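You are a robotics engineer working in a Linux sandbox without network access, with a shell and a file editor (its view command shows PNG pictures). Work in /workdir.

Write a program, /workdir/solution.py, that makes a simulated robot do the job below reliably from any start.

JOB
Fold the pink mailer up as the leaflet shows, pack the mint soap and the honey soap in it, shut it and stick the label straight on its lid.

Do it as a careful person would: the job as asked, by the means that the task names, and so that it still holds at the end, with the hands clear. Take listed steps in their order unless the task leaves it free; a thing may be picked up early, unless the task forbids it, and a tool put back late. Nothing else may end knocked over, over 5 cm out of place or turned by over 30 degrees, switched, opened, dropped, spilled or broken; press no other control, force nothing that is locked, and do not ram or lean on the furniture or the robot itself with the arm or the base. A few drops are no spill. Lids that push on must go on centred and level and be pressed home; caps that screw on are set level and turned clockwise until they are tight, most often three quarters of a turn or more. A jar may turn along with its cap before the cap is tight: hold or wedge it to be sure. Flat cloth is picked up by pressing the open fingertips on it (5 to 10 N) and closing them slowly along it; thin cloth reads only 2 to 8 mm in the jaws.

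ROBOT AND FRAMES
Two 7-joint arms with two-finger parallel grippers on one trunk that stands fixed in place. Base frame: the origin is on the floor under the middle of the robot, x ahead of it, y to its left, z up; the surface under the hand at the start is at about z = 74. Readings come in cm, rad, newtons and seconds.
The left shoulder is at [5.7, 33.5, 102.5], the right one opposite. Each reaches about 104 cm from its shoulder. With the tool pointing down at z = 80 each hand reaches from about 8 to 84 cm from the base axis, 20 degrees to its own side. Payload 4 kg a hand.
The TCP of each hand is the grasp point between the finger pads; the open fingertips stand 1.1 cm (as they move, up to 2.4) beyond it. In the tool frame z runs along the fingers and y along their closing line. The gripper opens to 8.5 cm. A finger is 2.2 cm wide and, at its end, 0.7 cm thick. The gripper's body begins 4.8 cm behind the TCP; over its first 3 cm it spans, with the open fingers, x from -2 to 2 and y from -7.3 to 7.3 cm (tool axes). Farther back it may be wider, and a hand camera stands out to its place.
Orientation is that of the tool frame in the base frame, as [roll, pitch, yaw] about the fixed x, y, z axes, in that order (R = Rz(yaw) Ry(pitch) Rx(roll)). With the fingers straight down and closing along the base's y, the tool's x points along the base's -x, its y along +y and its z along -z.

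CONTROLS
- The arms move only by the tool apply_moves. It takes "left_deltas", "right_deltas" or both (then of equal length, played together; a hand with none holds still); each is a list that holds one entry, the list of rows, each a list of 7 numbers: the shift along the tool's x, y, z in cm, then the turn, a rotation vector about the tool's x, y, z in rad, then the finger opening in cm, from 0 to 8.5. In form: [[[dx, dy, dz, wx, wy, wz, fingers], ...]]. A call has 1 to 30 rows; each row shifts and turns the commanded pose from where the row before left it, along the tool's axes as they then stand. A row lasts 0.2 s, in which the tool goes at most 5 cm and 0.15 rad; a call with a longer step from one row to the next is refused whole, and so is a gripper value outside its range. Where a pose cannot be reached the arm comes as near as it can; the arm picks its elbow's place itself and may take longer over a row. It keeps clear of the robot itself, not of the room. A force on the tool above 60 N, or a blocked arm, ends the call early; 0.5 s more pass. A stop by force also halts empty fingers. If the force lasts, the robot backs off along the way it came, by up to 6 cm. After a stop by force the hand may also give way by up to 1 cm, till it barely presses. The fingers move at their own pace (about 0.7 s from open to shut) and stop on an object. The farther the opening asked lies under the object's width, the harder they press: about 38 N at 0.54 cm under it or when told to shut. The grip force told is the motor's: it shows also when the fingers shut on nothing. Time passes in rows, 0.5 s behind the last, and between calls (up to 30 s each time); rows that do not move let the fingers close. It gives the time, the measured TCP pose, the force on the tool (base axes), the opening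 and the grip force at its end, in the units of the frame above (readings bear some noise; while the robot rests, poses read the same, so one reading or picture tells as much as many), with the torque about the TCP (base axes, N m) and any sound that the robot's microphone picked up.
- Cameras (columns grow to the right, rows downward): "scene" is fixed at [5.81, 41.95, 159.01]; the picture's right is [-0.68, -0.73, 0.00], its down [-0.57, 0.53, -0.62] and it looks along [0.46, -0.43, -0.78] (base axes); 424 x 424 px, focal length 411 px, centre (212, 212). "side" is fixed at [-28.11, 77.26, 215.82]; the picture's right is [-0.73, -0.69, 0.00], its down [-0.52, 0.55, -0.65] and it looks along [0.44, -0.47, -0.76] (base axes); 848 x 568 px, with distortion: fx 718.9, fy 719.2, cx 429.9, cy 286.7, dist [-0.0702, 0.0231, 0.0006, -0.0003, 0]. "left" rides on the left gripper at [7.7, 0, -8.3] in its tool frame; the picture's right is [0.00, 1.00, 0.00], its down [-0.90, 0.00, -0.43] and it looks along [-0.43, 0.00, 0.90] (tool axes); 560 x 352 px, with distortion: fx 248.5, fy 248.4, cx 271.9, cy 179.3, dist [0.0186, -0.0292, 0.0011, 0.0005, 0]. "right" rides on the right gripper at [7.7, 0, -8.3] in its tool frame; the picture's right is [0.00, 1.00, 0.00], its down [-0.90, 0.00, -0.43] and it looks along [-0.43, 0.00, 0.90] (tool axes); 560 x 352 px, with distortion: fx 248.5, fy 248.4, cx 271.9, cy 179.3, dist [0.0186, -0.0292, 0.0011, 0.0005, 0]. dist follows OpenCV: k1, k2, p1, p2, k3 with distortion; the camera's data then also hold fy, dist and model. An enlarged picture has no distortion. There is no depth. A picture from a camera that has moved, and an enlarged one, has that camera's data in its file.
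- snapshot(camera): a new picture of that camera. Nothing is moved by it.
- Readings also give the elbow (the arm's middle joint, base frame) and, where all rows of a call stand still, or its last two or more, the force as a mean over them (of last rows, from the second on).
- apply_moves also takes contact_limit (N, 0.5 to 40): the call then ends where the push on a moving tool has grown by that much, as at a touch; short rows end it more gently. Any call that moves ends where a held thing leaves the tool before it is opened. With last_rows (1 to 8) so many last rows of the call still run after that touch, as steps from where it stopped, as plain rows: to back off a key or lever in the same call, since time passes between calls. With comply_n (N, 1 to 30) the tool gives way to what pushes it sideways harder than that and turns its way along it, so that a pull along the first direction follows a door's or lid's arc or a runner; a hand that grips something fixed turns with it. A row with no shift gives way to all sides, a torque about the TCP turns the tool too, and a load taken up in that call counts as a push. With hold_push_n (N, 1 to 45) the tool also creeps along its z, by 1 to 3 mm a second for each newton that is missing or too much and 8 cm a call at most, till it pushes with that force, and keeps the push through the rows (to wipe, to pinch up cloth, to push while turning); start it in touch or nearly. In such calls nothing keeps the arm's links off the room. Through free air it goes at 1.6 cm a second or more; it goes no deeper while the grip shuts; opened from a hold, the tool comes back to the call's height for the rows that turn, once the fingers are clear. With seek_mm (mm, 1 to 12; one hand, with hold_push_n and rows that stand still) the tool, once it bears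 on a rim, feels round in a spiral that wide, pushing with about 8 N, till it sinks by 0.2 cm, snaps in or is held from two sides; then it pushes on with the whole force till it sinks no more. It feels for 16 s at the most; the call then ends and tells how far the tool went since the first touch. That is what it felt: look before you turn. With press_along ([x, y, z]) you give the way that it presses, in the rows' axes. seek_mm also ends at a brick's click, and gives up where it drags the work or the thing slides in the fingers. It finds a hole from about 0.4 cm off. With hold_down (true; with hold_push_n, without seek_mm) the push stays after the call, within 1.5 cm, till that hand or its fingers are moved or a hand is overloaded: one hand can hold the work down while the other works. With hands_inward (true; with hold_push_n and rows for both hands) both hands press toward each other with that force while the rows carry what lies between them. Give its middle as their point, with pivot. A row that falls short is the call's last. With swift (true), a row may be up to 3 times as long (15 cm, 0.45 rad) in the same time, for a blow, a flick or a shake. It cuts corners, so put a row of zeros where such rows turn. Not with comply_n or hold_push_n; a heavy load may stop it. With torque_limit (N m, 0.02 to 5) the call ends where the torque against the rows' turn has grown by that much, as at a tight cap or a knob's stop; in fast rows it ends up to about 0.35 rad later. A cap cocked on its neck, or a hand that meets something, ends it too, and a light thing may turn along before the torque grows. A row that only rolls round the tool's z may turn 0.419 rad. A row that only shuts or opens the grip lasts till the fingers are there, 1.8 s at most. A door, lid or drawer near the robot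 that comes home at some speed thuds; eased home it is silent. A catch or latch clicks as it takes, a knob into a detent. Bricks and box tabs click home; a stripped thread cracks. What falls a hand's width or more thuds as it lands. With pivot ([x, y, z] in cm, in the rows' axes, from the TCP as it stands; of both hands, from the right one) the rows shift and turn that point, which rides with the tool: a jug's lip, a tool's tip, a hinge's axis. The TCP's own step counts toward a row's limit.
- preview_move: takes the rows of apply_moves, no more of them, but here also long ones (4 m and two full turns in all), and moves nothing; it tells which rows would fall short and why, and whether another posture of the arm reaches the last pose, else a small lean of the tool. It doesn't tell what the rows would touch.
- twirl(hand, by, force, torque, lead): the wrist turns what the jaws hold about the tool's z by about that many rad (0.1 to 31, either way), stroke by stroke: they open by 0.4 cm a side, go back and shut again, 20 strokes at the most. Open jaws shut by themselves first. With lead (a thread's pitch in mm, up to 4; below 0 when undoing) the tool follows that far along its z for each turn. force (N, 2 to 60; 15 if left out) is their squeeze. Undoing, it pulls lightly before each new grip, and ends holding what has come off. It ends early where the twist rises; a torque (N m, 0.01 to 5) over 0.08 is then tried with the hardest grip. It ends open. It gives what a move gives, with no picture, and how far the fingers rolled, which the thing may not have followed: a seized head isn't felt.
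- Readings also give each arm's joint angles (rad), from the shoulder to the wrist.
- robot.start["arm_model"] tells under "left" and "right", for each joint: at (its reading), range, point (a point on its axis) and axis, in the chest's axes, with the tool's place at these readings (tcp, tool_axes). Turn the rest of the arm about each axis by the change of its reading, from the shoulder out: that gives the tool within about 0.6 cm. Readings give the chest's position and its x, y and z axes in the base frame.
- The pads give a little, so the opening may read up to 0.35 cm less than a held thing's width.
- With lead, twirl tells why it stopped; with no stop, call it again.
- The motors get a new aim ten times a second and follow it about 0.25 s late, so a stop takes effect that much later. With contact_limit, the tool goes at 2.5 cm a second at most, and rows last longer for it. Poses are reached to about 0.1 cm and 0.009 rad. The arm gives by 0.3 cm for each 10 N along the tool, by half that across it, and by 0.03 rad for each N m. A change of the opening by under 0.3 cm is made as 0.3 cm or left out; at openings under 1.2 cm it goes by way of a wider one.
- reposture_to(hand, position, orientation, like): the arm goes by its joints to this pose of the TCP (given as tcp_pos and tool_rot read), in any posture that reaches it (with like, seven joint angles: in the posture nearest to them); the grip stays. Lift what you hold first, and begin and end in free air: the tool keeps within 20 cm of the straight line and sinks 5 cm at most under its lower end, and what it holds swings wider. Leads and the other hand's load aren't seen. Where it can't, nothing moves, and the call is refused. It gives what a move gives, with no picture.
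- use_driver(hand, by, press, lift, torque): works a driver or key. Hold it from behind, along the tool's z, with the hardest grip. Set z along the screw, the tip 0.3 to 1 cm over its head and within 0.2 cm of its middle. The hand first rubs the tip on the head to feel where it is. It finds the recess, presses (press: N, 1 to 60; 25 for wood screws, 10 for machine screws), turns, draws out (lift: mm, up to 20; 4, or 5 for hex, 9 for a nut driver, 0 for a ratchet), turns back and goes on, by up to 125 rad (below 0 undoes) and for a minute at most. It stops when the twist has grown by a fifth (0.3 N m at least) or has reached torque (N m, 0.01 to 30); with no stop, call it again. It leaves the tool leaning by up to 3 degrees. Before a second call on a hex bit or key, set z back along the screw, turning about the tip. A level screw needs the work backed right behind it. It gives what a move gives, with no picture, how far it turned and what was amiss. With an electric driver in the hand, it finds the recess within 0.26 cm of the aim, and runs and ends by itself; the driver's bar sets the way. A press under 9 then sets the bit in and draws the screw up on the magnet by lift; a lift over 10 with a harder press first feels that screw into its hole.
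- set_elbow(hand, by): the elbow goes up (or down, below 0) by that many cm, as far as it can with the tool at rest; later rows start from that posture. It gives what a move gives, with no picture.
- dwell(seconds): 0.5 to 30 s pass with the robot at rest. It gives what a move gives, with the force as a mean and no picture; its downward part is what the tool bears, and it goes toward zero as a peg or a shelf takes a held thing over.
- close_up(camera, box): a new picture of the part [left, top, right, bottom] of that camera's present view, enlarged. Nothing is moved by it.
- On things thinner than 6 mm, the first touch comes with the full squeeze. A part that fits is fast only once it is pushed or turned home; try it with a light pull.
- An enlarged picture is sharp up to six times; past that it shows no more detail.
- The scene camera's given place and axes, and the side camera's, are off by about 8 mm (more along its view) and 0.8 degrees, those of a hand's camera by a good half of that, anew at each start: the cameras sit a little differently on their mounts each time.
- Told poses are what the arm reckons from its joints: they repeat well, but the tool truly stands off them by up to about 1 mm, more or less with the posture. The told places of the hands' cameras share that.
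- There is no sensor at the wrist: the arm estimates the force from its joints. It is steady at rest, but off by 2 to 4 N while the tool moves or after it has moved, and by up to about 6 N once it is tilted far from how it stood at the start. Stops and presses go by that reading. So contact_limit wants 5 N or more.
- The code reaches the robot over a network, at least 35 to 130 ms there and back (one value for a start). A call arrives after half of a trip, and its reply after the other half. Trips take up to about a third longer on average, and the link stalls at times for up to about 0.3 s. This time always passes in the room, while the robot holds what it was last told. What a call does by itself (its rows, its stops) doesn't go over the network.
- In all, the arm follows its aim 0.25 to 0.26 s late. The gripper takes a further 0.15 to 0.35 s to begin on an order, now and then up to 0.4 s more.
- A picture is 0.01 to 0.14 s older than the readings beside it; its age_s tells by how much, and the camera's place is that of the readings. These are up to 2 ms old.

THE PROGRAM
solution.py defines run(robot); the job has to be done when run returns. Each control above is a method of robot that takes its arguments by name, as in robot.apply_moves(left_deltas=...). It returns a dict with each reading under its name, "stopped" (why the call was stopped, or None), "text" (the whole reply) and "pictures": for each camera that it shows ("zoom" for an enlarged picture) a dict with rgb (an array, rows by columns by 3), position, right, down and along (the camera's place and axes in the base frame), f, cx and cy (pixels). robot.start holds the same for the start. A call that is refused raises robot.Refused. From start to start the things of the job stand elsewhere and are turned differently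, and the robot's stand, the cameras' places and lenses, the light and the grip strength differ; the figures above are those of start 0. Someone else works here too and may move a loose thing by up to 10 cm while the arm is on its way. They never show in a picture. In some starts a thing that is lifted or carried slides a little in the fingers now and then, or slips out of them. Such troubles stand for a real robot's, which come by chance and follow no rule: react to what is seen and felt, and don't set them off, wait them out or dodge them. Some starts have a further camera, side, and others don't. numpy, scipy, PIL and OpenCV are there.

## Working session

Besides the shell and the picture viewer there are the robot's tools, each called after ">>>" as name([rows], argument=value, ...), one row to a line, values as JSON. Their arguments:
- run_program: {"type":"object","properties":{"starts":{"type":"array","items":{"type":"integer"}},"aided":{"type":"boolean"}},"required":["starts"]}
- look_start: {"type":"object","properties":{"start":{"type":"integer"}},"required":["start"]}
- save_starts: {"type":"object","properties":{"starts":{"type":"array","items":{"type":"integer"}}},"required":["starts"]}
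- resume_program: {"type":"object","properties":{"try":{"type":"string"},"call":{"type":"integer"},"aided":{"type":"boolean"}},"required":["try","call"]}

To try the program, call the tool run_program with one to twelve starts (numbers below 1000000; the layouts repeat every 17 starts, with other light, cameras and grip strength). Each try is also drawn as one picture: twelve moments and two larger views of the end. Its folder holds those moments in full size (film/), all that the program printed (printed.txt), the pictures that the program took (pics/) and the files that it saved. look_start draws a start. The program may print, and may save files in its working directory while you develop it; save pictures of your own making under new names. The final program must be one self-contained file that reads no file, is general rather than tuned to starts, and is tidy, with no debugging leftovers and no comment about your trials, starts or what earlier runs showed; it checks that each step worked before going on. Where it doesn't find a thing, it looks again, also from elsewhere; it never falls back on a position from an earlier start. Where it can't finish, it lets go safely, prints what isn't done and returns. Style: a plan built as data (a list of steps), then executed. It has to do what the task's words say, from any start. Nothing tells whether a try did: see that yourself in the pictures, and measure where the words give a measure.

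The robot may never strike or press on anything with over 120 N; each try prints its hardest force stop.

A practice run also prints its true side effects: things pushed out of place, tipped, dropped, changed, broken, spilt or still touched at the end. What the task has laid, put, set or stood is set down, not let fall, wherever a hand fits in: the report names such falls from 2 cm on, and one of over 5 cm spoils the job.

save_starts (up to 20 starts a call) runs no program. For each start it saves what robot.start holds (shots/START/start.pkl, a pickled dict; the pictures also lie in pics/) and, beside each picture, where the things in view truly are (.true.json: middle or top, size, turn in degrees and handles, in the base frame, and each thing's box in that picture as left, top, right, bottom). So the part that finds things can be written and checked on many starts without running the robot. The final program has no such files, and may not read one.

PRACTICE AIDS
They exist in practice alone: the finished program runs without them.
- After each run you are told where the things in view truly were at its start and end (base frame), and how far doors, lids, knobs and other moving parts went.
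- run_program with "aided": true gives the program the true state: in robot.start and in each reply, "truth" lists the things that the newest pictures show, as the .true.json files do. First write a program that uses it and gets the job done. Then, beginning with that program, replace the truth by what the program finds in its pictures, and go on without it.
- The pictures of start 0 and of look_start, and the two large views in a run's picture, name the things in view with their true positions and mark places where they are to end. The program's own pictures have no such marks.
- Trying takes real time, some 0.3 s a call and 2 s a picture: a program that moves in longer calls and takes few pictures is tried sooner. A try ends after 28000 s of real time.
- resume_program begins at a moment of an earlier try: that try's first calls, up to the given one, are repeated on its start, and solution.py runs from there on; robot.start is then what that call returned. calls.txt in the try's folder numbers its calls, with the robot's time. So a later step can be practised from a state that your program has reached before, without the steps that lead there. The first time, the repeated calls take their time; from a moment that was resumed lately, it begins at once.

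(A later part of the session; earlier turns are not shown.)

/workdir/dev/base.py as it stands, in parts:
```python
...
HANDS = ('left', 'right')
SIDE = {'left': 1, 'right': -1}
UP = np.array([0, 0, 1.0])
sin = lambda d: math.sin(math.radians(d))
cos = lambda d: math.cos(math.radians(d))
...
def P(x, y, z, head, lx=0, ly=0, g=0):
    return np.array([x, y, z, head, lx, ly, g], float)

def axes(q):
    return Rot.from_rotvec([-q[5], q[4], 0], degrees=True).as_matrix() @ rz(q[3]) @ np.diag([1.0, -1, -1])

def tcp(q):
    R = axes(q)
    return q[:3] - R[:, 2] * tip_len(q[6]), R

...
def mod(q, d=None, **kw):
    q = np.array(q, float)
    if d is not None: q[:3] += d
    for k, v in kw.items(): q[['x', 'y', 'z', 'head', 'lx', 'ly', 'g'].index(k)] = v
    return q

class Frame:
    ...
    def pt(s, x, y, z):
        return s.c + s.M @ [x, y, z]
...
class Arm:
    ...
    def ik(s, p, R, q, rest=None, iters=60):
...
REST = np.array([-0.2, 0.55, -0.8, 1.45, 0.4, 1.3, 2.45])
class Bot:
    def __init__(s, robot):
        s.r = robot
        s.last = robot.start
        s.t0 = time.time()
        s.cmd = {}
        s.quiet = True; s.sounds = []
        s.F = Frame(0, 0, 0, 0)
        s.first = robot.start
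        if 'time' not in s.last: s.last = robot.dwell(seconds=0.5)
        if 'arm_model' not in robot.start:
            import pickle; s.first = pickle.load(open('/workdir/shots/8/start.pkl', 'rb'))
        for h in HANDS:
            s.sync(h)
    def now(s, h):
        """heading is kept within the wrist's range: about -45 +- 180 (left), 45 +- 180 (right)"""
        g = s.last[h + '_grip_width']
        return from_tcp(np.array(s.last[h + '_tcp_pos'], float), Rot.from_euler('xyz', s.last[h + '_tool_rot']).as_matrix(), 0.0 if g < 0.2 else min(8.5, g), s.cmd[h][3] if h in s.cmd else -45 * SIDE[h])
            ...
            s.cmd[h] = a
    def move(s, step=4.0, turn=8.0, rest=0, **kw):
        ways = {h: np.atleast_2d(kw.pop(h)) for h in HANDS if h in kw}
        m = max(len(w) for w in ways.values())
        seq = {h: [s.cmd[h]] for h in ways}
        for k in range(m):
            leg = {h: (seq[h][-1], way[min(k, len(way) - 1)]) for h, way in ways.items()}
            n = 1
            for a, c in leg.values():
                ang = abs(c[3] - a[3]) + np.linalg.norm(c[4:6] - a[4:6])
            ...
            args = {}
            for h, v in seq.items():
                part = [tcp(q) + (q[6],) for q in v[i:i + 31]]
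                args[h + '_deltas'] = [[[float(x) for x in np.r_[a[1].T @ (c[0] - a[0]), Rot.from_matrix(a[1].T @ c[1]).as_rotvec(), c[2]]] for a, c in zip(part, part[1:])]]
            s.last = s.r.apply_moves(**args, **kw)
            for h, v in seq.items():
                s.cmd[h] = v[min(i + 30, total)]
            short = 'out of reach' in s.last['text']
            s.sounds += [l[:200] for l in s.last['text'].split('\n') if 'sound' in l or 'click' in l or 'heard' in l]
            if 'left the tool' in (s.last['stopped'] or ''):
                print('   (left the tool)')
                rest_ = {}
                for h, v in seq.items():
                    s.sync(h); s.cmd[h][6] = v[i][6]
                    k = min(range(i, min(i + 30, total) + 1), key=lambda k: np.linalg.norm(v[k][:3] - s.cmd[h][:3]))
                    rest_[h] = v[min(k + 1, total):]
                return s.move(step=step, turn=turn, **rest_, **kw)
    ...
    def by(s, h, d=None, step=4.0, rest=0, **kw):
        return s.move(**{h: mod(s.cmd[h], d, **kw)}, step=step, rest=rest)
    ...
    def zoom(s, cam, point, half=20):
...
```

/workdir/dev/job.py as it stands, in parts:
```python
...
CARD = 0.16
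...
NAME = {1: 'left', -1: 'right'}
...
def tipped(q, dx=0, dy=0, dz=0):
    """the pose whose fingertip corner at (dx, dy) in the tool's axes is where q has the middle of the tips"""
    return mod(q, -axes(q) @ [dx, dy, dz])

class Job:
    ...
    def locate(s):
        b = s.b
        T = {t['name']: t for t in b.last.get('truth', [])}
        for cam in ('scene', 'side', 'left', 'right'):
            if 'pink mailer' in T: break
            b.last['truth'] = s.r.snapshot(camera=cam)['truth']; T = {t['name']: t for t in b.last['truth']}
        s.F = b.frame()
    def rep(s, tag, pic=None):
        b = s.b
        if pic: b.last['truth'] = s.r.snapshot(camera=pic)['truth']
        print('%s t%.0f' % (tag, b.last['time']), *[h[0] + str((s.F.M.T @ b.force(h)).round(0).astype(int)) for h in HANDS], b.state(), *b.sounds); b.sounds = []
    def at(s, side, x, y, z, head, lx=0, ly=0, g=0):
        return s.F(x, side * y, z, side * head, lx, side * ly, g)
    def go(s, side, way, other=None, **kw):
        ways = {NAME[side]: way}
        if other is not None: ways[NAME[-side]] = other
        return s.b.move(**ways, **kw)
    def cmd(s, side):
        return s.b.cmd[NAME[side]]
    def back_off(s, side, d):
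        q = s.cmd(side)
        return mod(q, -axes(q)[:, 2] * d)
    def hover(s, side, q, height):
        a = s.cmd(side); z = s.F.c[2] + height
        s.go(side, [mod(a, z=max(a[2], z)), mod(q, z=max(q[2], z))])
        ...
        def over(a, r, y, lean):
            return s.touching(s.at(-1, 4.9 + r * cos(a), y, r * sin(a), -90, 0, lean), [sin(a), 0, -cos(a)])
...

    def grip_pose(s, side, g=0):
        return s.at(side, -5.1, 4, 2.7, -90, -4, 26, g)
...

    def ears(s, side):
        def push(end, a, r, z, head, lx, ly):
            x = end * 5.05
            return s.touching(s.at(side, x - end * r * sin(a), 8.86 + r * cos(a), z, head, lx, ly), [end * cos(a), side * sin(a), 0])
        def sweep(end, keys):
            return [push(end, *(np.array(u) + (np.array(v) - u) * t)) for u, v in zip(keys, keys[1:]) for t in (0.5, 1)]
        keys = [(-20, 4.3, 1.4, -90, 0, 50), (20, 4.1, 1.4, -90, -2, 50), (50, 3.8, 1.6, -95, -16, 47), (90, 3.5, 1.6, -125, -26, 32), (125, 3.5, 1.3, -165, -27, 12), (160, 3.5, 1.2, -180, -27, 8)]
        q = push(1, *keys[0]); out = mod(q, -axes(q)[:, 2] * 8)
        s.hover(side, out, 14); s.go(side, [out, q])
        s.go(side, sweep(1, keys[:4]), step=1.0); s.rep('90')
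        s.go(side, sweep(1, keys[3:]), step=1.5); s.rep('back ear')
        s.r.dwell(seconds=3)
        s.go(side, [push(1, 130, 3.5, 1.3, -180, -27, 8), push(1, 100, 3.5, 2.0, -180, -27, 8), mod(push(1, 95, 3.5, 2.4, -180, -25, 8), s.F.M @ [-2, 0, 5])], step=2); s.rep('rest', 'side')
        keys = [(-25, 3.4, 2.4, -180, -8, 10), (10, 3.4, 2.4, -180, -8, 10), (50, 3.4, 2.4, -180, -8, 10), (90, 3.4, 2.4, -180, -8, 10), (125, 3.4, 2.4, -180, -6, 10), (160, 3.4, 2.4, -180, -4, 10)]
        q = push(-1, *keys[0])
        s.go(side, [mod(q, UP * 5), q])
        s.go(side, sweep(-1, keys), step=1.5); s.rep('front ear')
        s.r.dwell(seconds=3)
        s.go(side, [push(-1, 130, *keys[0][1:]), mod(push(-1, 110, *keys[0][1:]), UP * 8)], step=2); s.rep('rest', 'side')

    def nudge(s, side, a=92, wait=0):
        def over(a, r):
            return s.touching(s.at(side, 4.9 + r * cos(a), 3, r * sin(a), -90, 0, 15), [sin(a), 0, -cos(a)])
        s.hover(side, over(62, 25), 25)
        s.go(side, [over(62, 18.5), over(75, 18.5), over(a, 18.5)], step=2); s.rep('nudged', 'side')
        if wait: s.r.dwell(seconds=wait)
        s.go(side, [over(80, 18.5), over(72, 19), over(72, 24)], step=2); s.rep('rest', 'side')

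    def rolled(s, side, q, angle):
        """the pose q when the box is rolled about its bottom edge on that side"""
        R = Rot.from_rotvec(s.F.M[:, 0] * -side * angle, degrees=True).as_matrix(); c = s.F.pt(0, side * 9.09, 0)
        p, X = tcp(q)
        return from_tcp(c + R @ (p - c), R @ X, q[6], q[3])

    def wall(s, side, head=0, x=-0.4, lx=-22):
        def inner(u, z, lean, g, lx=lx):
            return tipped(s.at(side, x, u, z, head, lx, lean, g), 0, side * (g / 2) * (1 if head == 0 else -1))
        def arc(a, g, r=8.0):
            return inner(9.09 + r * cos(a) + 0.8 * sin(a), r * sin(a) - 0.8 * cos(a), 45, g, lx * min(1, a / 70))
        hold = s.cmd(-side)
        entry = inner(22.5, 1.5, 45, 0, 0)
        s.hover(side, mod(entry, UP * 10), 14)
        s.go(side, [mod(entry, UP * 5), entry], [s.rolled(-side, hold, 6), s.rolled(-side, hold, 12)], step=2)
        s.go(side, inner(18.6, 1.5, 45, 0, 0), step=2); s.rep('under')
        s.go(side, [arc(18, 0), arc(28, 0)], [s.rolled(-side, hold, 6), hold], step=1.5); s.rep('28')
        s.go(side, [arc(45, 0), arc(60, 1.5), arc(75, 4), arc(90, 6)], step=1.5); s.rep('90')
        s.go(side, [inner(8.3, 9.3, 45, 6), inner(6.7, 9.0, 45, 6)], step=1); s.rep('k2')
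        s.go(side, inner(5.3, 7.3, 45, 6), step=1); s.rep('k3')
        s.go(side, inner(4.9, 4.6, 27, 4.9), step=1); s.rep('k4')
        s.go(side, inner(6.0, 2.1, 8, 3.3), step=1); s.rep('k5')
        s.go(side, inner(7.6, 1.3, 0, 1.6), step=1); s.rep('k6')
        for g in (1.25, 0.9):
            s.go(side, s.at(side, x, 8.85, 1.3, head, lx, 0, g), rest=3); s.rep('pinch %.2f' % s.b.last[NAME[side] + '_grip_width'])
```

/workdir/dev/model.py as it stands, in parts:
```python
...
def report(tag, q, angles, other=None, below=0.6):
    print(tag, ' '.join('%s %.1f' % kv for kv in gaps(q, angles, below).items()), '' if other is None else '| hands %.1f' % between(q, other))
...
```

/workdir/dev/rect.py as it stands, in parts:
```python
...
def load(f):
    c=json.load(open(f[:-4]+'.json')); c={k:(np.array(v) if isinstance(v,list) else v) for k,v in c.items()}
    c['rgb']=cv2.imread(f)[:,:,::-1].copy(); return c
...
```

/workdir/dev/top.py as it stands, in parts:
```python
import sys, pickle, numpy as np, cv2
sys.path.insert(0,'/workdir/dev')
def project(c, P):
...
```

```bash
cd /workdir && head -22 runs/029_start1/printed.txt | cut -c1-330
```

```text
under t302 l[1 2 1] r[3 0 1] | bw 91 fw 86 liw 1 lwt 1 l 2 rbe 85 rfe 93 row 12 box [ 0.1 -0.3  1.9] 0/12
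28 t303 l[ 1 -1 -2] r[ 0 -2  0] | bw 91 fw 87 lbe 88 lfe 89 liw 16 low 22 lwt 14 rbe 85 rfe 93 row 1 box [0.  0.  0.2] 0/1
90 t304 l[ 1 -1  1] r[ 0 -2  1] | bw 91 fw 86 lbe 89 lfe 89 liw 13 low 82 lwt 11 rbe 85 rfe 93 row 1 box [0.1 0.  0.1] 0/0
k2 t306 l[2 0 1] r[1 2 2] | bw 91 fw 86 lbe 90 lfe 90 liw 22 low 90 lwt 21 rbe 85 rfe 93 row 1 box [0.1 0.  0.1] 0/0
k3 t307 l[ 1 -1  2] r[1 1 1] | bw 91 fw 86 lbe 90 lfe 90 liw 25 low 90 lwt 49 rbe 85 rfe 93 row 1 box [0.1 0.  0.1] 0/0
k4 t308 l[0 0 1] r[1 2 2] | bw 91 fw 86 lbe 90 lfe 90 liw 23 low 90 lwt 88 rbe 85 rfe 93 row 1 box [0.  0.  0.1] 0/0
k5 t310 l[1 1 1] r[-1  2  4] | bw 91 fw 86 lbe 89 lfe 89 liw 46 low 89 lwt 100 rbe 85 rfe 93 row 1 box [ 0.  -0.1  0.1] 0/0
k6 t311 l[1 0 7] r[-1  0  3] | bw 91 fw 86 lbe 89 lfe 89 liw 65 low 89 lwt 99 rbe 85 rfe 93 row 1 box [ 0.  -0.1  0.1] 0/0
   (left the tool)
pinch 1.23 t314 l[ 0 -3  0] r[1 4 0] | bw 91 fw 86 lbe 89 lfe 89 liw 96 low 89 lwt 78 rbe 85 rfe 93 row 1 box [0.  0.1 0.1] 0/0
   (left the tool)
pinch 1.01 t317 l[ 1 -1  0] r[ 2  1 -1] | bw 91 fw 86 lbe 89 lfe 89 liw 99 low 90 lwt 80 rbe 85 rfe 93 row 1 box [0.  0.  0.1] 0/0
['stopped', 'text', 'time', 'left_tcp_pos', 'left_tool_rot', 'left_wrist_force', 'left_mean force', 'left_moment', 'left_grip_width', 'left_gripper_force', 'left_joint angles', 'left_elbow', 'right_tcp_pos', 'right_tool_rot', 'right_wrist_force', 'right_mean force', 'right_moment', 'right_grip_width', 'right_gripper_force', 'rig
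end t321 l[0 1 0] r[3 0 1] | bw 91 fw 86 lbe 89 lfe 89 liw 98 low 90 lwt 81 rbe 85 rfe 93 row 1 box [0.  0.  0.1] 0/0
grip 0.20 t338 l[ 0 -1  0] r[1 2 0] | bw 91 fw 86 lbe 89 lfe 89 liw 98 low 90 lwt 81 l 1 rbe 84 rfe 93 box [-0.1  0.1  0.1] 1/0
under t345 l[ 0 -2 -1] r[ 0 -2  1] | bw 91 fw 86 lbe 89 lfe 89 liw 98 low 90 lwt 82 l 1 row 2 box [0.4 0.6 1.4] 3/8
28 t347 l[-1  2  5] r[2 0 0] | fw 86 lbe 89 lfe 89 liw 98 low 90 lwt 82 rbe 85 rfe 93 riw 11 row 25 rwt 12 box [0.5 0.3 0.1] 3/0
90 t348 l[-1  2  5] r[2 1 1] | fw 86 lfe 89 liw 98 low 90 lwt 82 rbe 89 rfe 93 riw 4 row 86 rwt 5 box [0.5 0.2 0.1] 3/0
k2 t350 l[0 1 4] r[2 0 0] | fw 86 lfe 89 liw 98 low 90 lwt 82 rbe 90 rfe 93 riw 14 row 90 rwt 29 box [0.5 0.2 0.1] 3/0
k3 t351 l[0 2 5] r[1 0 2] | fw 86 lfe 89 liw 98 low 90 lwt 82 rbe 90 rfe 93 riw 13 row 90 rwt 58 box [0.5 0.2 0.1] 3/0
k4 t352 l[-1  2  6] r[ 1  1 -2] | fw 86 lfe 89 liw 98 low 90 lwt 82 rbe 90 rfe 92 riw 11 row 90 rwt 98 box [0.5 0.2 0.1] 3/0
k5 t354 l[0 1 4] r[2 0 2] | fw 86 lbe 89 lfe 89 liw 98 low 90 lwt 82 rbe 90 rfe 92 riw 44 row 90 rwt 101 box [0.5 0.2 0.1] 3/0
```

```bash
cd /workdir
python3 - <<'E'
s=open('/workdir/dev/base.py').read()
s=s.replace("""if 'sound' in l or 'click' in l or 'heard' in l]""","""if l.strip() and not l.startswith(('time', 'left_', 'right_', 'chest', 'left joints', 'right joints'))]
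            s.log.append((s.last['time'], {h: (s.cmd[h], s.last[h + '_joint angles']) for h in HANDS}))""")
s=s.replace("s.sounds = []\n","s.sounds = []; s.log = []\n",1)
s=s.replace("""    def move(s, step""","""    def ready(s, h, a):
        arm = Arm(s.first, h); q = REST; b = P(45, SIDE[h] * 28, 102, -90 * SIDE[h], g=a[6])
        for t in np.linspace(0, 1, 5):
            q, e = arm.ik(*tcp(b + (a - b) * t), q, REST, 20)
        p, R = tcp(mod(a, g=s.cmd[h][6]))
        s.last = s.r.reposture_to(hand=h, position=p.tolist(), orientation=Rot.from_matrix(R).as_euler('xyz').tolist(), like=q.tolist())
        s.cmd[h] = mod(a, g=s.cmd[h][6])
        print('   ready', h, q, np.array(s.last[h + '_joint angles']), e)
    def move(s, step""")
open('/workdir/dev/base.py','w').write(s)
E
grep -n " 3[0-9][0-9]\." runs/029_start1/calls.txt | tail -32 | cut -d: -f2 | tr '\n' ';'; python3 - <<'E'
import pickle
for i in range(17):
    S=pickle.load(open('/workdir/shots/%d/start.pkl'%i,'rb')); print(i,S['chest position'],list(S['pictures']),end=' | ')
E
cat > solution.py <<'E'
import sys; sys.path.insert(0,'/workdir/dev')
from job import *
def run(robot):
    j = s = Job(robot); b = j.b
    j.locate()
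    print(b.last['left_joint angles'], b.last['right_joint angles'])
    for side in (-1, 1):
        b.by(NAME[side], UP * 8)
        b.ready(NAME[side], s.at(side, -4, 24, 24, -90, 0, 20))
    for side in (-1, 1):
        q = s.at(side, -0.5, 8.85, 5.8, -90, -8, 0)
        s.go(side, [mod(q, UP * 8), mod(q, UP * 0.6)]); s.rep('over', 'side')
        for d in (0.2, 0.6, 1.0, 1.5):
            s.go(side, mod(q, -UP * d), step=0.3); s.rep('press %.2f' % (b.now(NAME[side])[2] - 74))
        s.go(side, [mod(q, UP * 8), s.at(side, -4, 24, 24, -90, 0, 20)]); s.rep('off', 'side')
    b.zoom('side', s.F.pt(0, 0, 3), 14); b.zoom('scene', s.F.pt(0, 0, 3), 14)
E
```

```text
120 312.8 s apply_moves;121 313.9 s apply_moves;122 315.6 s apply_moves;123 317.0 s apply_moves;124 318.7 s apply_moves;125 320.6 s apply_moves;126 320.7 s snapshot;127 322.2 s apply_moves;128 324.1 s apply_moves;129 325.5 s apply_moves;130 333.5 s apply_moves;131 335.4 s apply_moves;132 336.7 s apply_moves;133 338.4 s apply_moves;134 342.3 s apply_moves;135 344.4 s apply_moves;136 345.3 s apply_moves;137 346.8 s apply_moves;138 348.4 s apply_moves;139 349.9 s apply_moves;140 351.1 s apply_moves;141 352.3 s apply_moves;142 353.5 s apply_moves;143 354.7 s apply_moves;144 356.1 s apply_moves;145 357.6 s apply_moves;146 359.2 s apply_moves;147 360.5 s apply_moves;148 360.5 s snapshot;149 362.7 s apply_moves;150 363.9 s apply_moves;151 365.7 s apply_moves;0 [-0.0, 0.01, 102.5] ['scene', 'right', 'left', 'side'] | 1 [-0.0, 0.0, 102.49] ['scene', 'right', 'left', 'side'] | 2 [0.01, -0.0, 102.48] ['scene', 'right', 'left', 'side'] | 3 [0.02, -0.01, 102.48] ['scene', 'right', 'left', 'side'] | 4 [0.0, -0.01, 102.47] ['scene', 'right', 'left', 'side'] | 5 [-0.01, -0.0, 102.47] ['scene', 'right', 'left', 'side'] | 6 [-0.0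, -0.01, 102.49] ['scene', 'right', 'left', 'side'] | 7 [-0.01, 0.0, 102.47] ['scene', 'right', 'left', 'side'] | 8 [-0.0, -0.0, 102.46] ['scene', 'right', 'left', 'side'] | 9 [0.0, -0.0, 102.49] ['scene', 'right', 'left', 'side'] | 10 [0.0, 0.0, 102.5] ['scene', 'right', 'left', 'side'] | 11 [0.01, -0.01, 102.48] ['scene', 'right', 'left', 'side'] | 12 [0.01, -0.0, 102.47] ['scene', 'right', 'left', 'side'] | 13 [0.0, -0.0, 102.49] ['scene', 'right', 'left', 'side'] | 14 [-0.0, -0.0, 102.48] ['scene', 'right', 'left', 'side'] | 15 [0.01, -0.01, 102.46] ['scene', 'right', 'left', 'side'] | 16 [0.01, 0.01, 102.49] ['scene', 'right', 'left', 'side'] | 
```

>>> resume_program(try="029_start1", call=150, aided=true)

```text
start 1: the program crashed; ended at 399 s after 20 calls; force stops 0; side effects: none; picture: runs/030_start1/film.png
truly, at the start (base frame, cm): pink mailer middle [44.2, 3.5, 74.1], turned -73.0 degrees; mint soap middle [58.9, 30.0, 75.0], turned 132.0 degrees; pink mailer inside top [44.6, 3.6, 74.2], turned -73.0 degrees; honey soap middle [47.2, 33.5, 75.0], turned 43.0 degrees; label middle [59.0, -26.0, 81.5], turned -76.0 degrees; pink mailer right wall top middle [48.6, -10.8, 74.1], turned to -0.0 degrees (shut 90.0, open 0.0); pink mailer right inner wall middle [49.5, -13.6, 74.1], turned to -0.0 degrees (shut 90.0, open 0.0); pink mailer right back ear middle [54.6, -4.7, 74.1], turned to 0.0 degrees (shut 90.0, open 0.0); pink mailer right outer wall middle [47.7, -7.9, 74.1], turned to -0.0 degrees (shut 90.0, open 0.0); pink mailer right lid wing middle [62.0, -1.8, 74.1], turned to 0.0 degrees (shut 90.0, open 0.0); pink mailer right front ear middle [40.3, -9.2, 74.1], turned to -0.0 degrees (shut 90.0, open 0.0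); label stand middle [62.3, -25.1, 77.7], turned -76.0 degrees; pink mailer left lid wing middle [55.8, 17.9, 74.1], turned to 0.0 degrees (shut 90.0, open 0.0); pink mailer left back ear middle [48.1, 16.2, 74.1], turned to 0.0 degrees (shut 90.0, open 0.0); pink mailer left inner wall middle [38.9, 20.6, 74.1], turned to -0.0 degrees (shut 90.0, open 0.0); pink mailer back wall middle [51.6, 5.8, 74.1], turned to -0.0 degrees (shut 90.0, open 0.0)
truly, at the end (base frame, cm): pink mailer middle [48.3, 3.1, 74.1], turned -88.0 degrees; mint soap middle [58.9, 30.0, 75.0], turned 132.0 degrees; pink mailer inside top [48.7, 3.2, 74.2], turned -88.0 degrees; honey soap middle [47.2, 33.5, 75.0], turned 43.0 degrees; label middle [59.0, -25.9, 81.5], turned -76.0 degrees; pink mailer right lid wing middle [53.6, -7.0, 84.6], turned to 0.1 degrees (shut 90.0, open 0.0); pink mailer left lid wing middle [52.8, 13.7, 84.6], turned to -0.4 degrees (shut 90.0, open 0.0); pink mailer right wall top middle [48.7, -5.7, 79.8], turned to 74.3 degrees (shut 90.0, open 0.0); pink mailer left wall top middle [47.9, 12.0, 79.7], turned to 94.6 degrees (shut 90.0, open 0.0); pink mailer tuck flap middle [53.1, 3.3, 91.8], turned to 0.6 degrees (shut 90.0, open 0.0); pink mailer right front ear middle [45.8, -5.8, 76.8], turned to 89.4 degrees (shut 90.0, open 0.0); pink mailer right outer wall middle [48.7, -6.0, 76.9], turned to 89.5 degrees (shut 90.0, open 0.0); pink mailer left front ear middle [45.1, 11.9, 76.8], turned to 89.4 degrees (shut 90.0, open 0.0); pink mailer left outer wall middle [47.9, 12.2, 76.9], turned to 89.5 degrees (shut 90.0, open 0.0); pink mailer right inner wall middle [48.7, -5.3, 77.1], turned to 101.7 degrees (shut 90.0, open 0.0); pink mailer left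 inner wall middle [47.9, 11.7, 76.9], turned to 84.7 degrees (shut 90.0, open 0.0)
truly, parts that move: pink mailer right wall top turns from 90 (shut) to 0 (open) degrees: -0 at the start, -0 to 100.9 on the way, 74.3 at the end; pink mailer right inner wall turns from 90 (shut) to 0 (open) degrees: -0 at the start, -0 to 102.8 on the way, 101.7 at the end; pink mailer right back ear turns from 90 (shut) to 0 (open) degrees: 0 at the start, 0 to 90.1 on the way, 90.1 at the end; pink mailer right outer wall turns from 90 (shut) to 0 (open) degrees: -0 at the start, -0 to 90.5 on the way, 89.5 at the end; pink mailer right lid wing turns from 90 (shut) to 0 (open) degrees: 0 at the start, 0 to 0.1 on the way, 0.1 at the end; pink mailer right front ear turns from 90 (shut) to 0 (open) degrees: -0 at the start, -0 to 93.2 on the way, 89.4 at the end; pink mailer left lid wing turns from 90 (shut) to 0 (open) degrees: 0 at the start, -0.4 to 0 on the way, -0.4 at the end; pink mailer left back ear turns from 90 (shut) to 0 (open) degrees: 0 at the start, 0 to 90.1 on the way, 90.1 at the end
[-0.524, 1.318, -1.768, 2.098, -1.778, -1.227, 3.06] [0.951, 0.466, 0.197, 2.056, -2.684, -0.389, 1.951]
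   ready right [-0.51  0.37 -0.72  1.71 -0.12  1.11  1.51] [-0.49  0.36 -0.69  1.71 -0.13  1.1   1.53] 2.6087971980735324e-07
   ready left [-0.63  0.27 -0.6   1.81 -0.22  1.11  1.66] [-0.62  0.26 -0.59  1.82 -0.23  1.11  1.66] 3.311890341454741e-07
over t385 l[ 1 -1  0] r[ 2 -1  1] | bw 90 fw 85 lwt 82 l 1 rbe 89 rfe 89 riw 102 row 90 rwt 74 box [0.  0.  0.1] 0/0
press 5.81 t386 l[ 1 -1  0] r[-1 -1  5] | bw 90 fw 85 lwt 82 l 1 rbe 89 rfe 89 riw 102 row 90 rwt 75 box [0.  0.  0.1] 0/0
press 5.77 t387 l[ 1 -1  0] r[-2 -2 12] | bw 90 fw 84 lwt 82 l 1 rbe 89 rfe 90 riw 101 row 90 rwt 76 box [0.  0.  0.1] 0/0
press 5.77 t388 l[ 1 -1  0] r[-4 -3 19] | bw 90 fw 84 lwt 82 l 1 rbe 90 rfe 90 riw 103 row 90 rwt 74 box [0.  0.  0.1] 0/0
press 5.76 t389 l[ 1 -1  0] r[-7 -5 27] | bw 90 fw 84 lwt 82 l 1 rbe 90 rfe 90 riw 103 row 90 rwt 74 box [0.  0.  0.1] 0/0
off t391 l[ 1 -1  0] r[2 0 0] | lfe 89 liw 98 low 90 lwt 82 rfe 89 riw 102 row 90 rwt 74 box [-0.  -0.1  0.1] -1/0
over t393 l[-1  0  1] r[2 1 1] | bw 90 fw 84 lbe 89 lfe 89 liw 98 low 90 lwt 82 l 1 rwt 74 box [-0.  -0.1  0.1] -1/0
press 5.78 t394 l[0 0 5] r[2 1 1] | bw 90 fw 85 lbe 89 lfe 89 liw 91 low 90 lwt 88 l 1 rwt 74 box [-0.  -0.1  0.1] -1/0 heard: click
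press 5.77 t395 l[-2  0 10] r[2 1 1] | bw 90 fw 88 lbe 90 lfe 90 liw 91 low 90 lwt 88 l 1 rwt 74 box [-0.  -0.1  0.1] -1/0
press 5.73 t396 l[-4  2 19] r[2 1 1] | bw 90 fw 88 lbe 90 lfe 90 liw 86 low 90 lwt 94 l 1 rwt 74 box [-0.  -0.1  0.1] -1/0
press 5.70 t397 l[-7  4 29] r[2 1 1] | bw 90 fw 88 lbe 90 lfe 90 liw 85 low 90 lwt 95 l 1 rwt 74 box [-0.  -0.1  0.1] -1/0
off t399 l[ 0 -1 -1] r[2 2 1] | lfe 89 liw 85 low 90 lwt 95 rfe 89 riw 102 row 90 rwt 74 box [-0.1 -0.1  0.1] -1/0
Traceback (most recent call last):
  File "solution.py", line 16, in run
    b.zoom('side', s.F.pt(0, 0, 3), 14); b.zoom('scene', s.F.pt(0, 0, 3), 14)
    ~~~~~~^^^^^^^^^^^^^^^^^^^^^^^^^^^^^
  File "/workdir/dev/base.py", line 213, in zoom
    else: c = s.first['pictures'][cam]
              ~~~~~~~~~~~~~~~~~~~^^^^^
KeyError: 'side'
```

```bash
cd /workdir
python3 - <<'E'
s=open('/workdir/dev/base.py').read()
s=s.replace("        print('   ready', h, q, np.array(s.last[h + '_joint angles']), e)\n","        if e > 0.1: print('   ready', h, q, e)\n")
s=s.replace("if 'arm_model' not in robot.start:","if 'arm_model' not in robot.start or 'side' not in robot.start.get('pictures', {}):")
open('/workdir/dev/base.py','w').write(s)
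s=open('/workdir/dev/job.py').read()
i=s.index('    def grip_pose(s'); j=s.index('    def ears(s, side):')
s=s[:i]+'''    def ready(s, side, q):
        """by way of the hand's own side, into a fresh posture with q's orientation"""
        a = s.cmd(side); spot = np.array([max(s.F.c[0] - 2, 46), s.F.c[1] + side * 25, s.F.c[2] + 27])
        s.go(side, [mod(a, z=max(a[2], spot[2] - 4)), np.r_[spot, a[3:]]])
        s.b.ready(NAME[side], np.r_[spot, q[3:]])
    def approach(s, side, q, d=8, height=23):
        s.ready(side, q)
        out = mod(q, -axes(q)[:, 2] * d)
        s.go(side, [mod(out, z=max(out[2], s.F.c[2] + height)), out]); s.go(side, q, step=2.5)
    def grip_pose(s, side, g=0, lean=26, z=2.7, y=4):
        return s.at(side, -4.95, y, z, -90, -1, lean, g)
    def drag(s, side, x, y):
        s.F = s.b.F = Frame(x, y, s.F.c[2], 0)
        s.go(side, s.grip_pose(side), step=2); s.rep('dragged')
    def grip_front(s, side, **kw):
        q = s.grip_pose(side, 4, **kw)
        s.approach(side, q)
        s.pinch(side); s.rep('grip %.2f' % s.b.last[NAME[side] + '_grip_width'])
    def pinch(s, side):
        q = s.cmd(side)
        s.go(side, mod(q, g=1.3)); s.go(side, mod(q, g=0), rest=2)
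    def let_go(s, side, g=3, d=9):
        s.go(side, mod(s.cmd(side), g=g), rest=2)
        s.go(side, s.back_off(side, d))

'''+s[j:]
s=s.replace("""q = push(1, *keys[0]); out = mod(q, -axes(q)[:, 2] * 8)
        s.hover(side, out, 14); s.go(side, [out, q])""","""s.approach(side, push(1, *keys[0]))""")
s=s.replace("s.hover(side, over(62, 25), 25)\n","s.ready(side, over(62, 25)); s.hover(side, over(62, 25), 25)\n")
i=s.index('    def wall(s, side')
s=s[:i]+'''    def wall(s, side, x=-0.4, lx=-22):
        def inner(u, z, lean, g, lx=lx):
            return tipped(s.at(side, x, u, z, 0, lx, lean, g), 0, side * g / 2)
        def arc(a, g, r=8.0):
            return inner(9.09 + r * cos(a) + 0.8 * sin(a), r * sin(a) - 0.8 * cos(a), 45, g, lx * (a - 40) / 50)
        hold = s.cmd(-side)
        entry = inner(22.5, 8.5, 45, 0, 0)
        s.ready(side, entry)
        s.go(side, [mod(entry, UP * 8), entry], [s.rolled(-side, hold, 11), s.rolled(-side, hold, 22)], turn=4)
        s.go(side, [inner(20, 7, 45, 0, 0), inner(16.8, 7, 45, 0, 0)], step=2); s.rep('under')
        s.go(side, [inner(16, 6.5, 45, 0, 0), arc(52, 0)], [s.rolled(-side, hold, 11), hold], step=1.5, turn=4); s.rep('52')
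        s.go(side, [arc(65, 1.3), arc(78, 3), arc(90, 4.5)], step=1.5); s.rep('90')
        s.go(side, [inner(8.3, 9.3, 45, 6), inner(6.7, 9.0, 45, 6), inner(5.3, 7.3, 45, 6), inner(4.9, 4.6, 27, 4.9)], step=1); s.rep('k4')
        s.go(side, [inner(6.0, 2.3, 8, 3.3), inner(7.5, 1.8, 0, 1.8)], step=1); s.rep('k6')
        s.go(side, s.at(side, x, 8.85, 1.6, 0, lx, 0, 1.3)); s.go(side, mod(s.cmd(side), g=0), rest=2); s.rep('pinch %.2f' % s.b.last[NAME[side] + '_grip_width'])
        s.let_go(side, 2.5, 6.5); s.rep('off')
        q = tipped(s.at(side, x - 0.8, 8.85, 5.8, 0, lx, 0, 0), -1.1)
        s.go(side, mod(q, UP * 1.2), rest=2)
        for d in (0.4, 0.9, 1.4, 1.9):
            s.go(side, mod(q, -UP * d), step=0.4); done = any('click' in t for t in s.b.sounds); s.rep('press')
            if done: break
        s.go(side, [mod(q, UP * 2), mod(q, s.F.M @ [-3, 0, 10])])

    def soap(s, name, y, push=0):
        t = {t['name']: t for t in s.r.snapshot(camera='scene')['truth']}[name]
        head = (t['yaw'] + 225) % 180 - 225
        print(t)
        q = P(*t['centre'][:2], s.F.c[2] + 0.75, head, 16 * cos(head), 16 * sin(head), 7.5)
        s.approach(1, q)
        s.go(1, mod(q, g=5.3)); s.go(1, mod(q, g=4.2), rest=3); g = s.b.last['left_grip_width']; s.rep('soap %.2f' % g)
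        put = s.at(1, 0.2, y, 0.75 + CARD + 0.1, -180, -16, 0, 4.2)
        high = mod(put, s.F.M @ [-1.2, 0, 7])
        s.go(1, [mod(q, UP * 10, g=4.2), mod(high, s.F.M @ [-2, 12, 3]), high])
        s.go(1, [mod(put, UP * 2), put], step=1.5); s.rep('put')
        s.go(1, mod(put, g=5.5), rest=2)
        if push:
            def lean(y, a):
                return tipped(s.at(1, 0.2, y, 1.0, -180, -16, -a, 5.5), 0, -2.75)
            s.go(1, [lean(y - 2.75, 8), lean(y - 2.3, 16), lean(push - 2.4, 16), lean(push - 2.75, 16)], step=0.7); s.rep('pushed')
        s.go(1, s.back_off(1, 9)); s.rep('packed')
'''
open('/workdir/dev/job.py','w').write(s)
E
cat > /tmp/t5.py <<'E'
import sys; sys.path.insert(0,'/workdir/dev')
from model import *
from job import tipped
A={'front':89,'back':90,'front ear':90,'back ear':90,'outer':90,'top':90,'inner':90}
print(axes(P(0,0,0,-180))[:,1])
for y in (2.2,-2.0): report(y,P(0.2,y,1.0,-180,-16,0,5.5),A,None,0.9)
def lean(y,a): return tipped(P(0.2,y,1.0,-180,-16,-a,5.5),0,-2.75)
for k in ((2.2-2.75,8),(2.2-2.3,16),(1.9,16)): report(k,lean(*k),A,None,0.9)
E
python3 /tmp/t5.py; cat > solution.py <<'E'
import sys; sys.path.insert(0,'/workdir/dev')
from job import *
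def run(robot):
    j = s = Job(robot); b = j.b
    j.locate()
    j.grip_front(-1)
    j.nudge(1, 92)
    j.wall(1)
    j.let_go(-1); j.ready(-1, j.at(-1, 0, 0, 0, 0, 0, 45))
    j.locate()
    j.grip_front(1)
    j.wall(-1)
    j.let_go(1); j.ready(-1, j.at(-1, 0, 0, 0, -90, 0, 20)); j.rep('end', 'side')
    j.locate()
    j.soap('honey soap', 2.2, 4.3)
    j.soap('mint soap', -2.0)
    j.ready(1, j.at(1, 0, 0, 0, -90, 0, 20))
    b.zoom('side', s.F.pt(0, 0, 3), 14); b.zoom('scene', s.F.pt(0, 0, 3), 14)
E
grep " 2[78][0-9]\." runs/028_start1/calls.txt | tr '\n' ';'
```

```text
[-0.  1.  0.]
2.2 pad+:base 0.5 pad-:base 0.5 box:lid 0.6 box:tuck 0.9 link+:left front ear 0.7 link+:left outer 0.8 link+:left top 0.4 link+:left inner 0.3 pad+:table 0.7 pad-:table 0.7 link+:table 2.2 link-:table 2.2 
-2.0 pad+:base 0.5 pad-:base 0.5 box:lid 0.6 box:tuck 0.9 link-:right front ear 0.9 link-:right top 0.6 link-:right inner 0.5 pad+:table 0.7 pad-:table 0.7 link+:table 2.2 link-:table 2.2 
(-0.5499999999999998, 8) pad-:base 0.4 box:lid 0.6 box:tuck 0.8 pad-:table 0.6 link-:table 2.1 
(-0.09999999999999964, 16) pad-:base 0.3 box:lid 0.6 box:tuck 0.8 pad-:table 0.5 link-:table 2.0 
(1.9, 16) pad-:base 0.3 box:lid 0.6 box:tuck 0.8 pad+:left front ear 0.8 pad+:left back ear 0.9 pad+:left inner 0.6 pad-:table 0.5 link-:table 2.0 
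96 272.6 s dwell;97 274.4 s apply_moves;98 274.5 s snapshot;99 276.3 s apply_moves;100 277.6 s apply_moves;101 279.3 s apply_moves;102 283.0 s apply_moves;103 284.8 s apply_moves;104 286.0 s apply_moves;105 287.6 s apply_moves;
```

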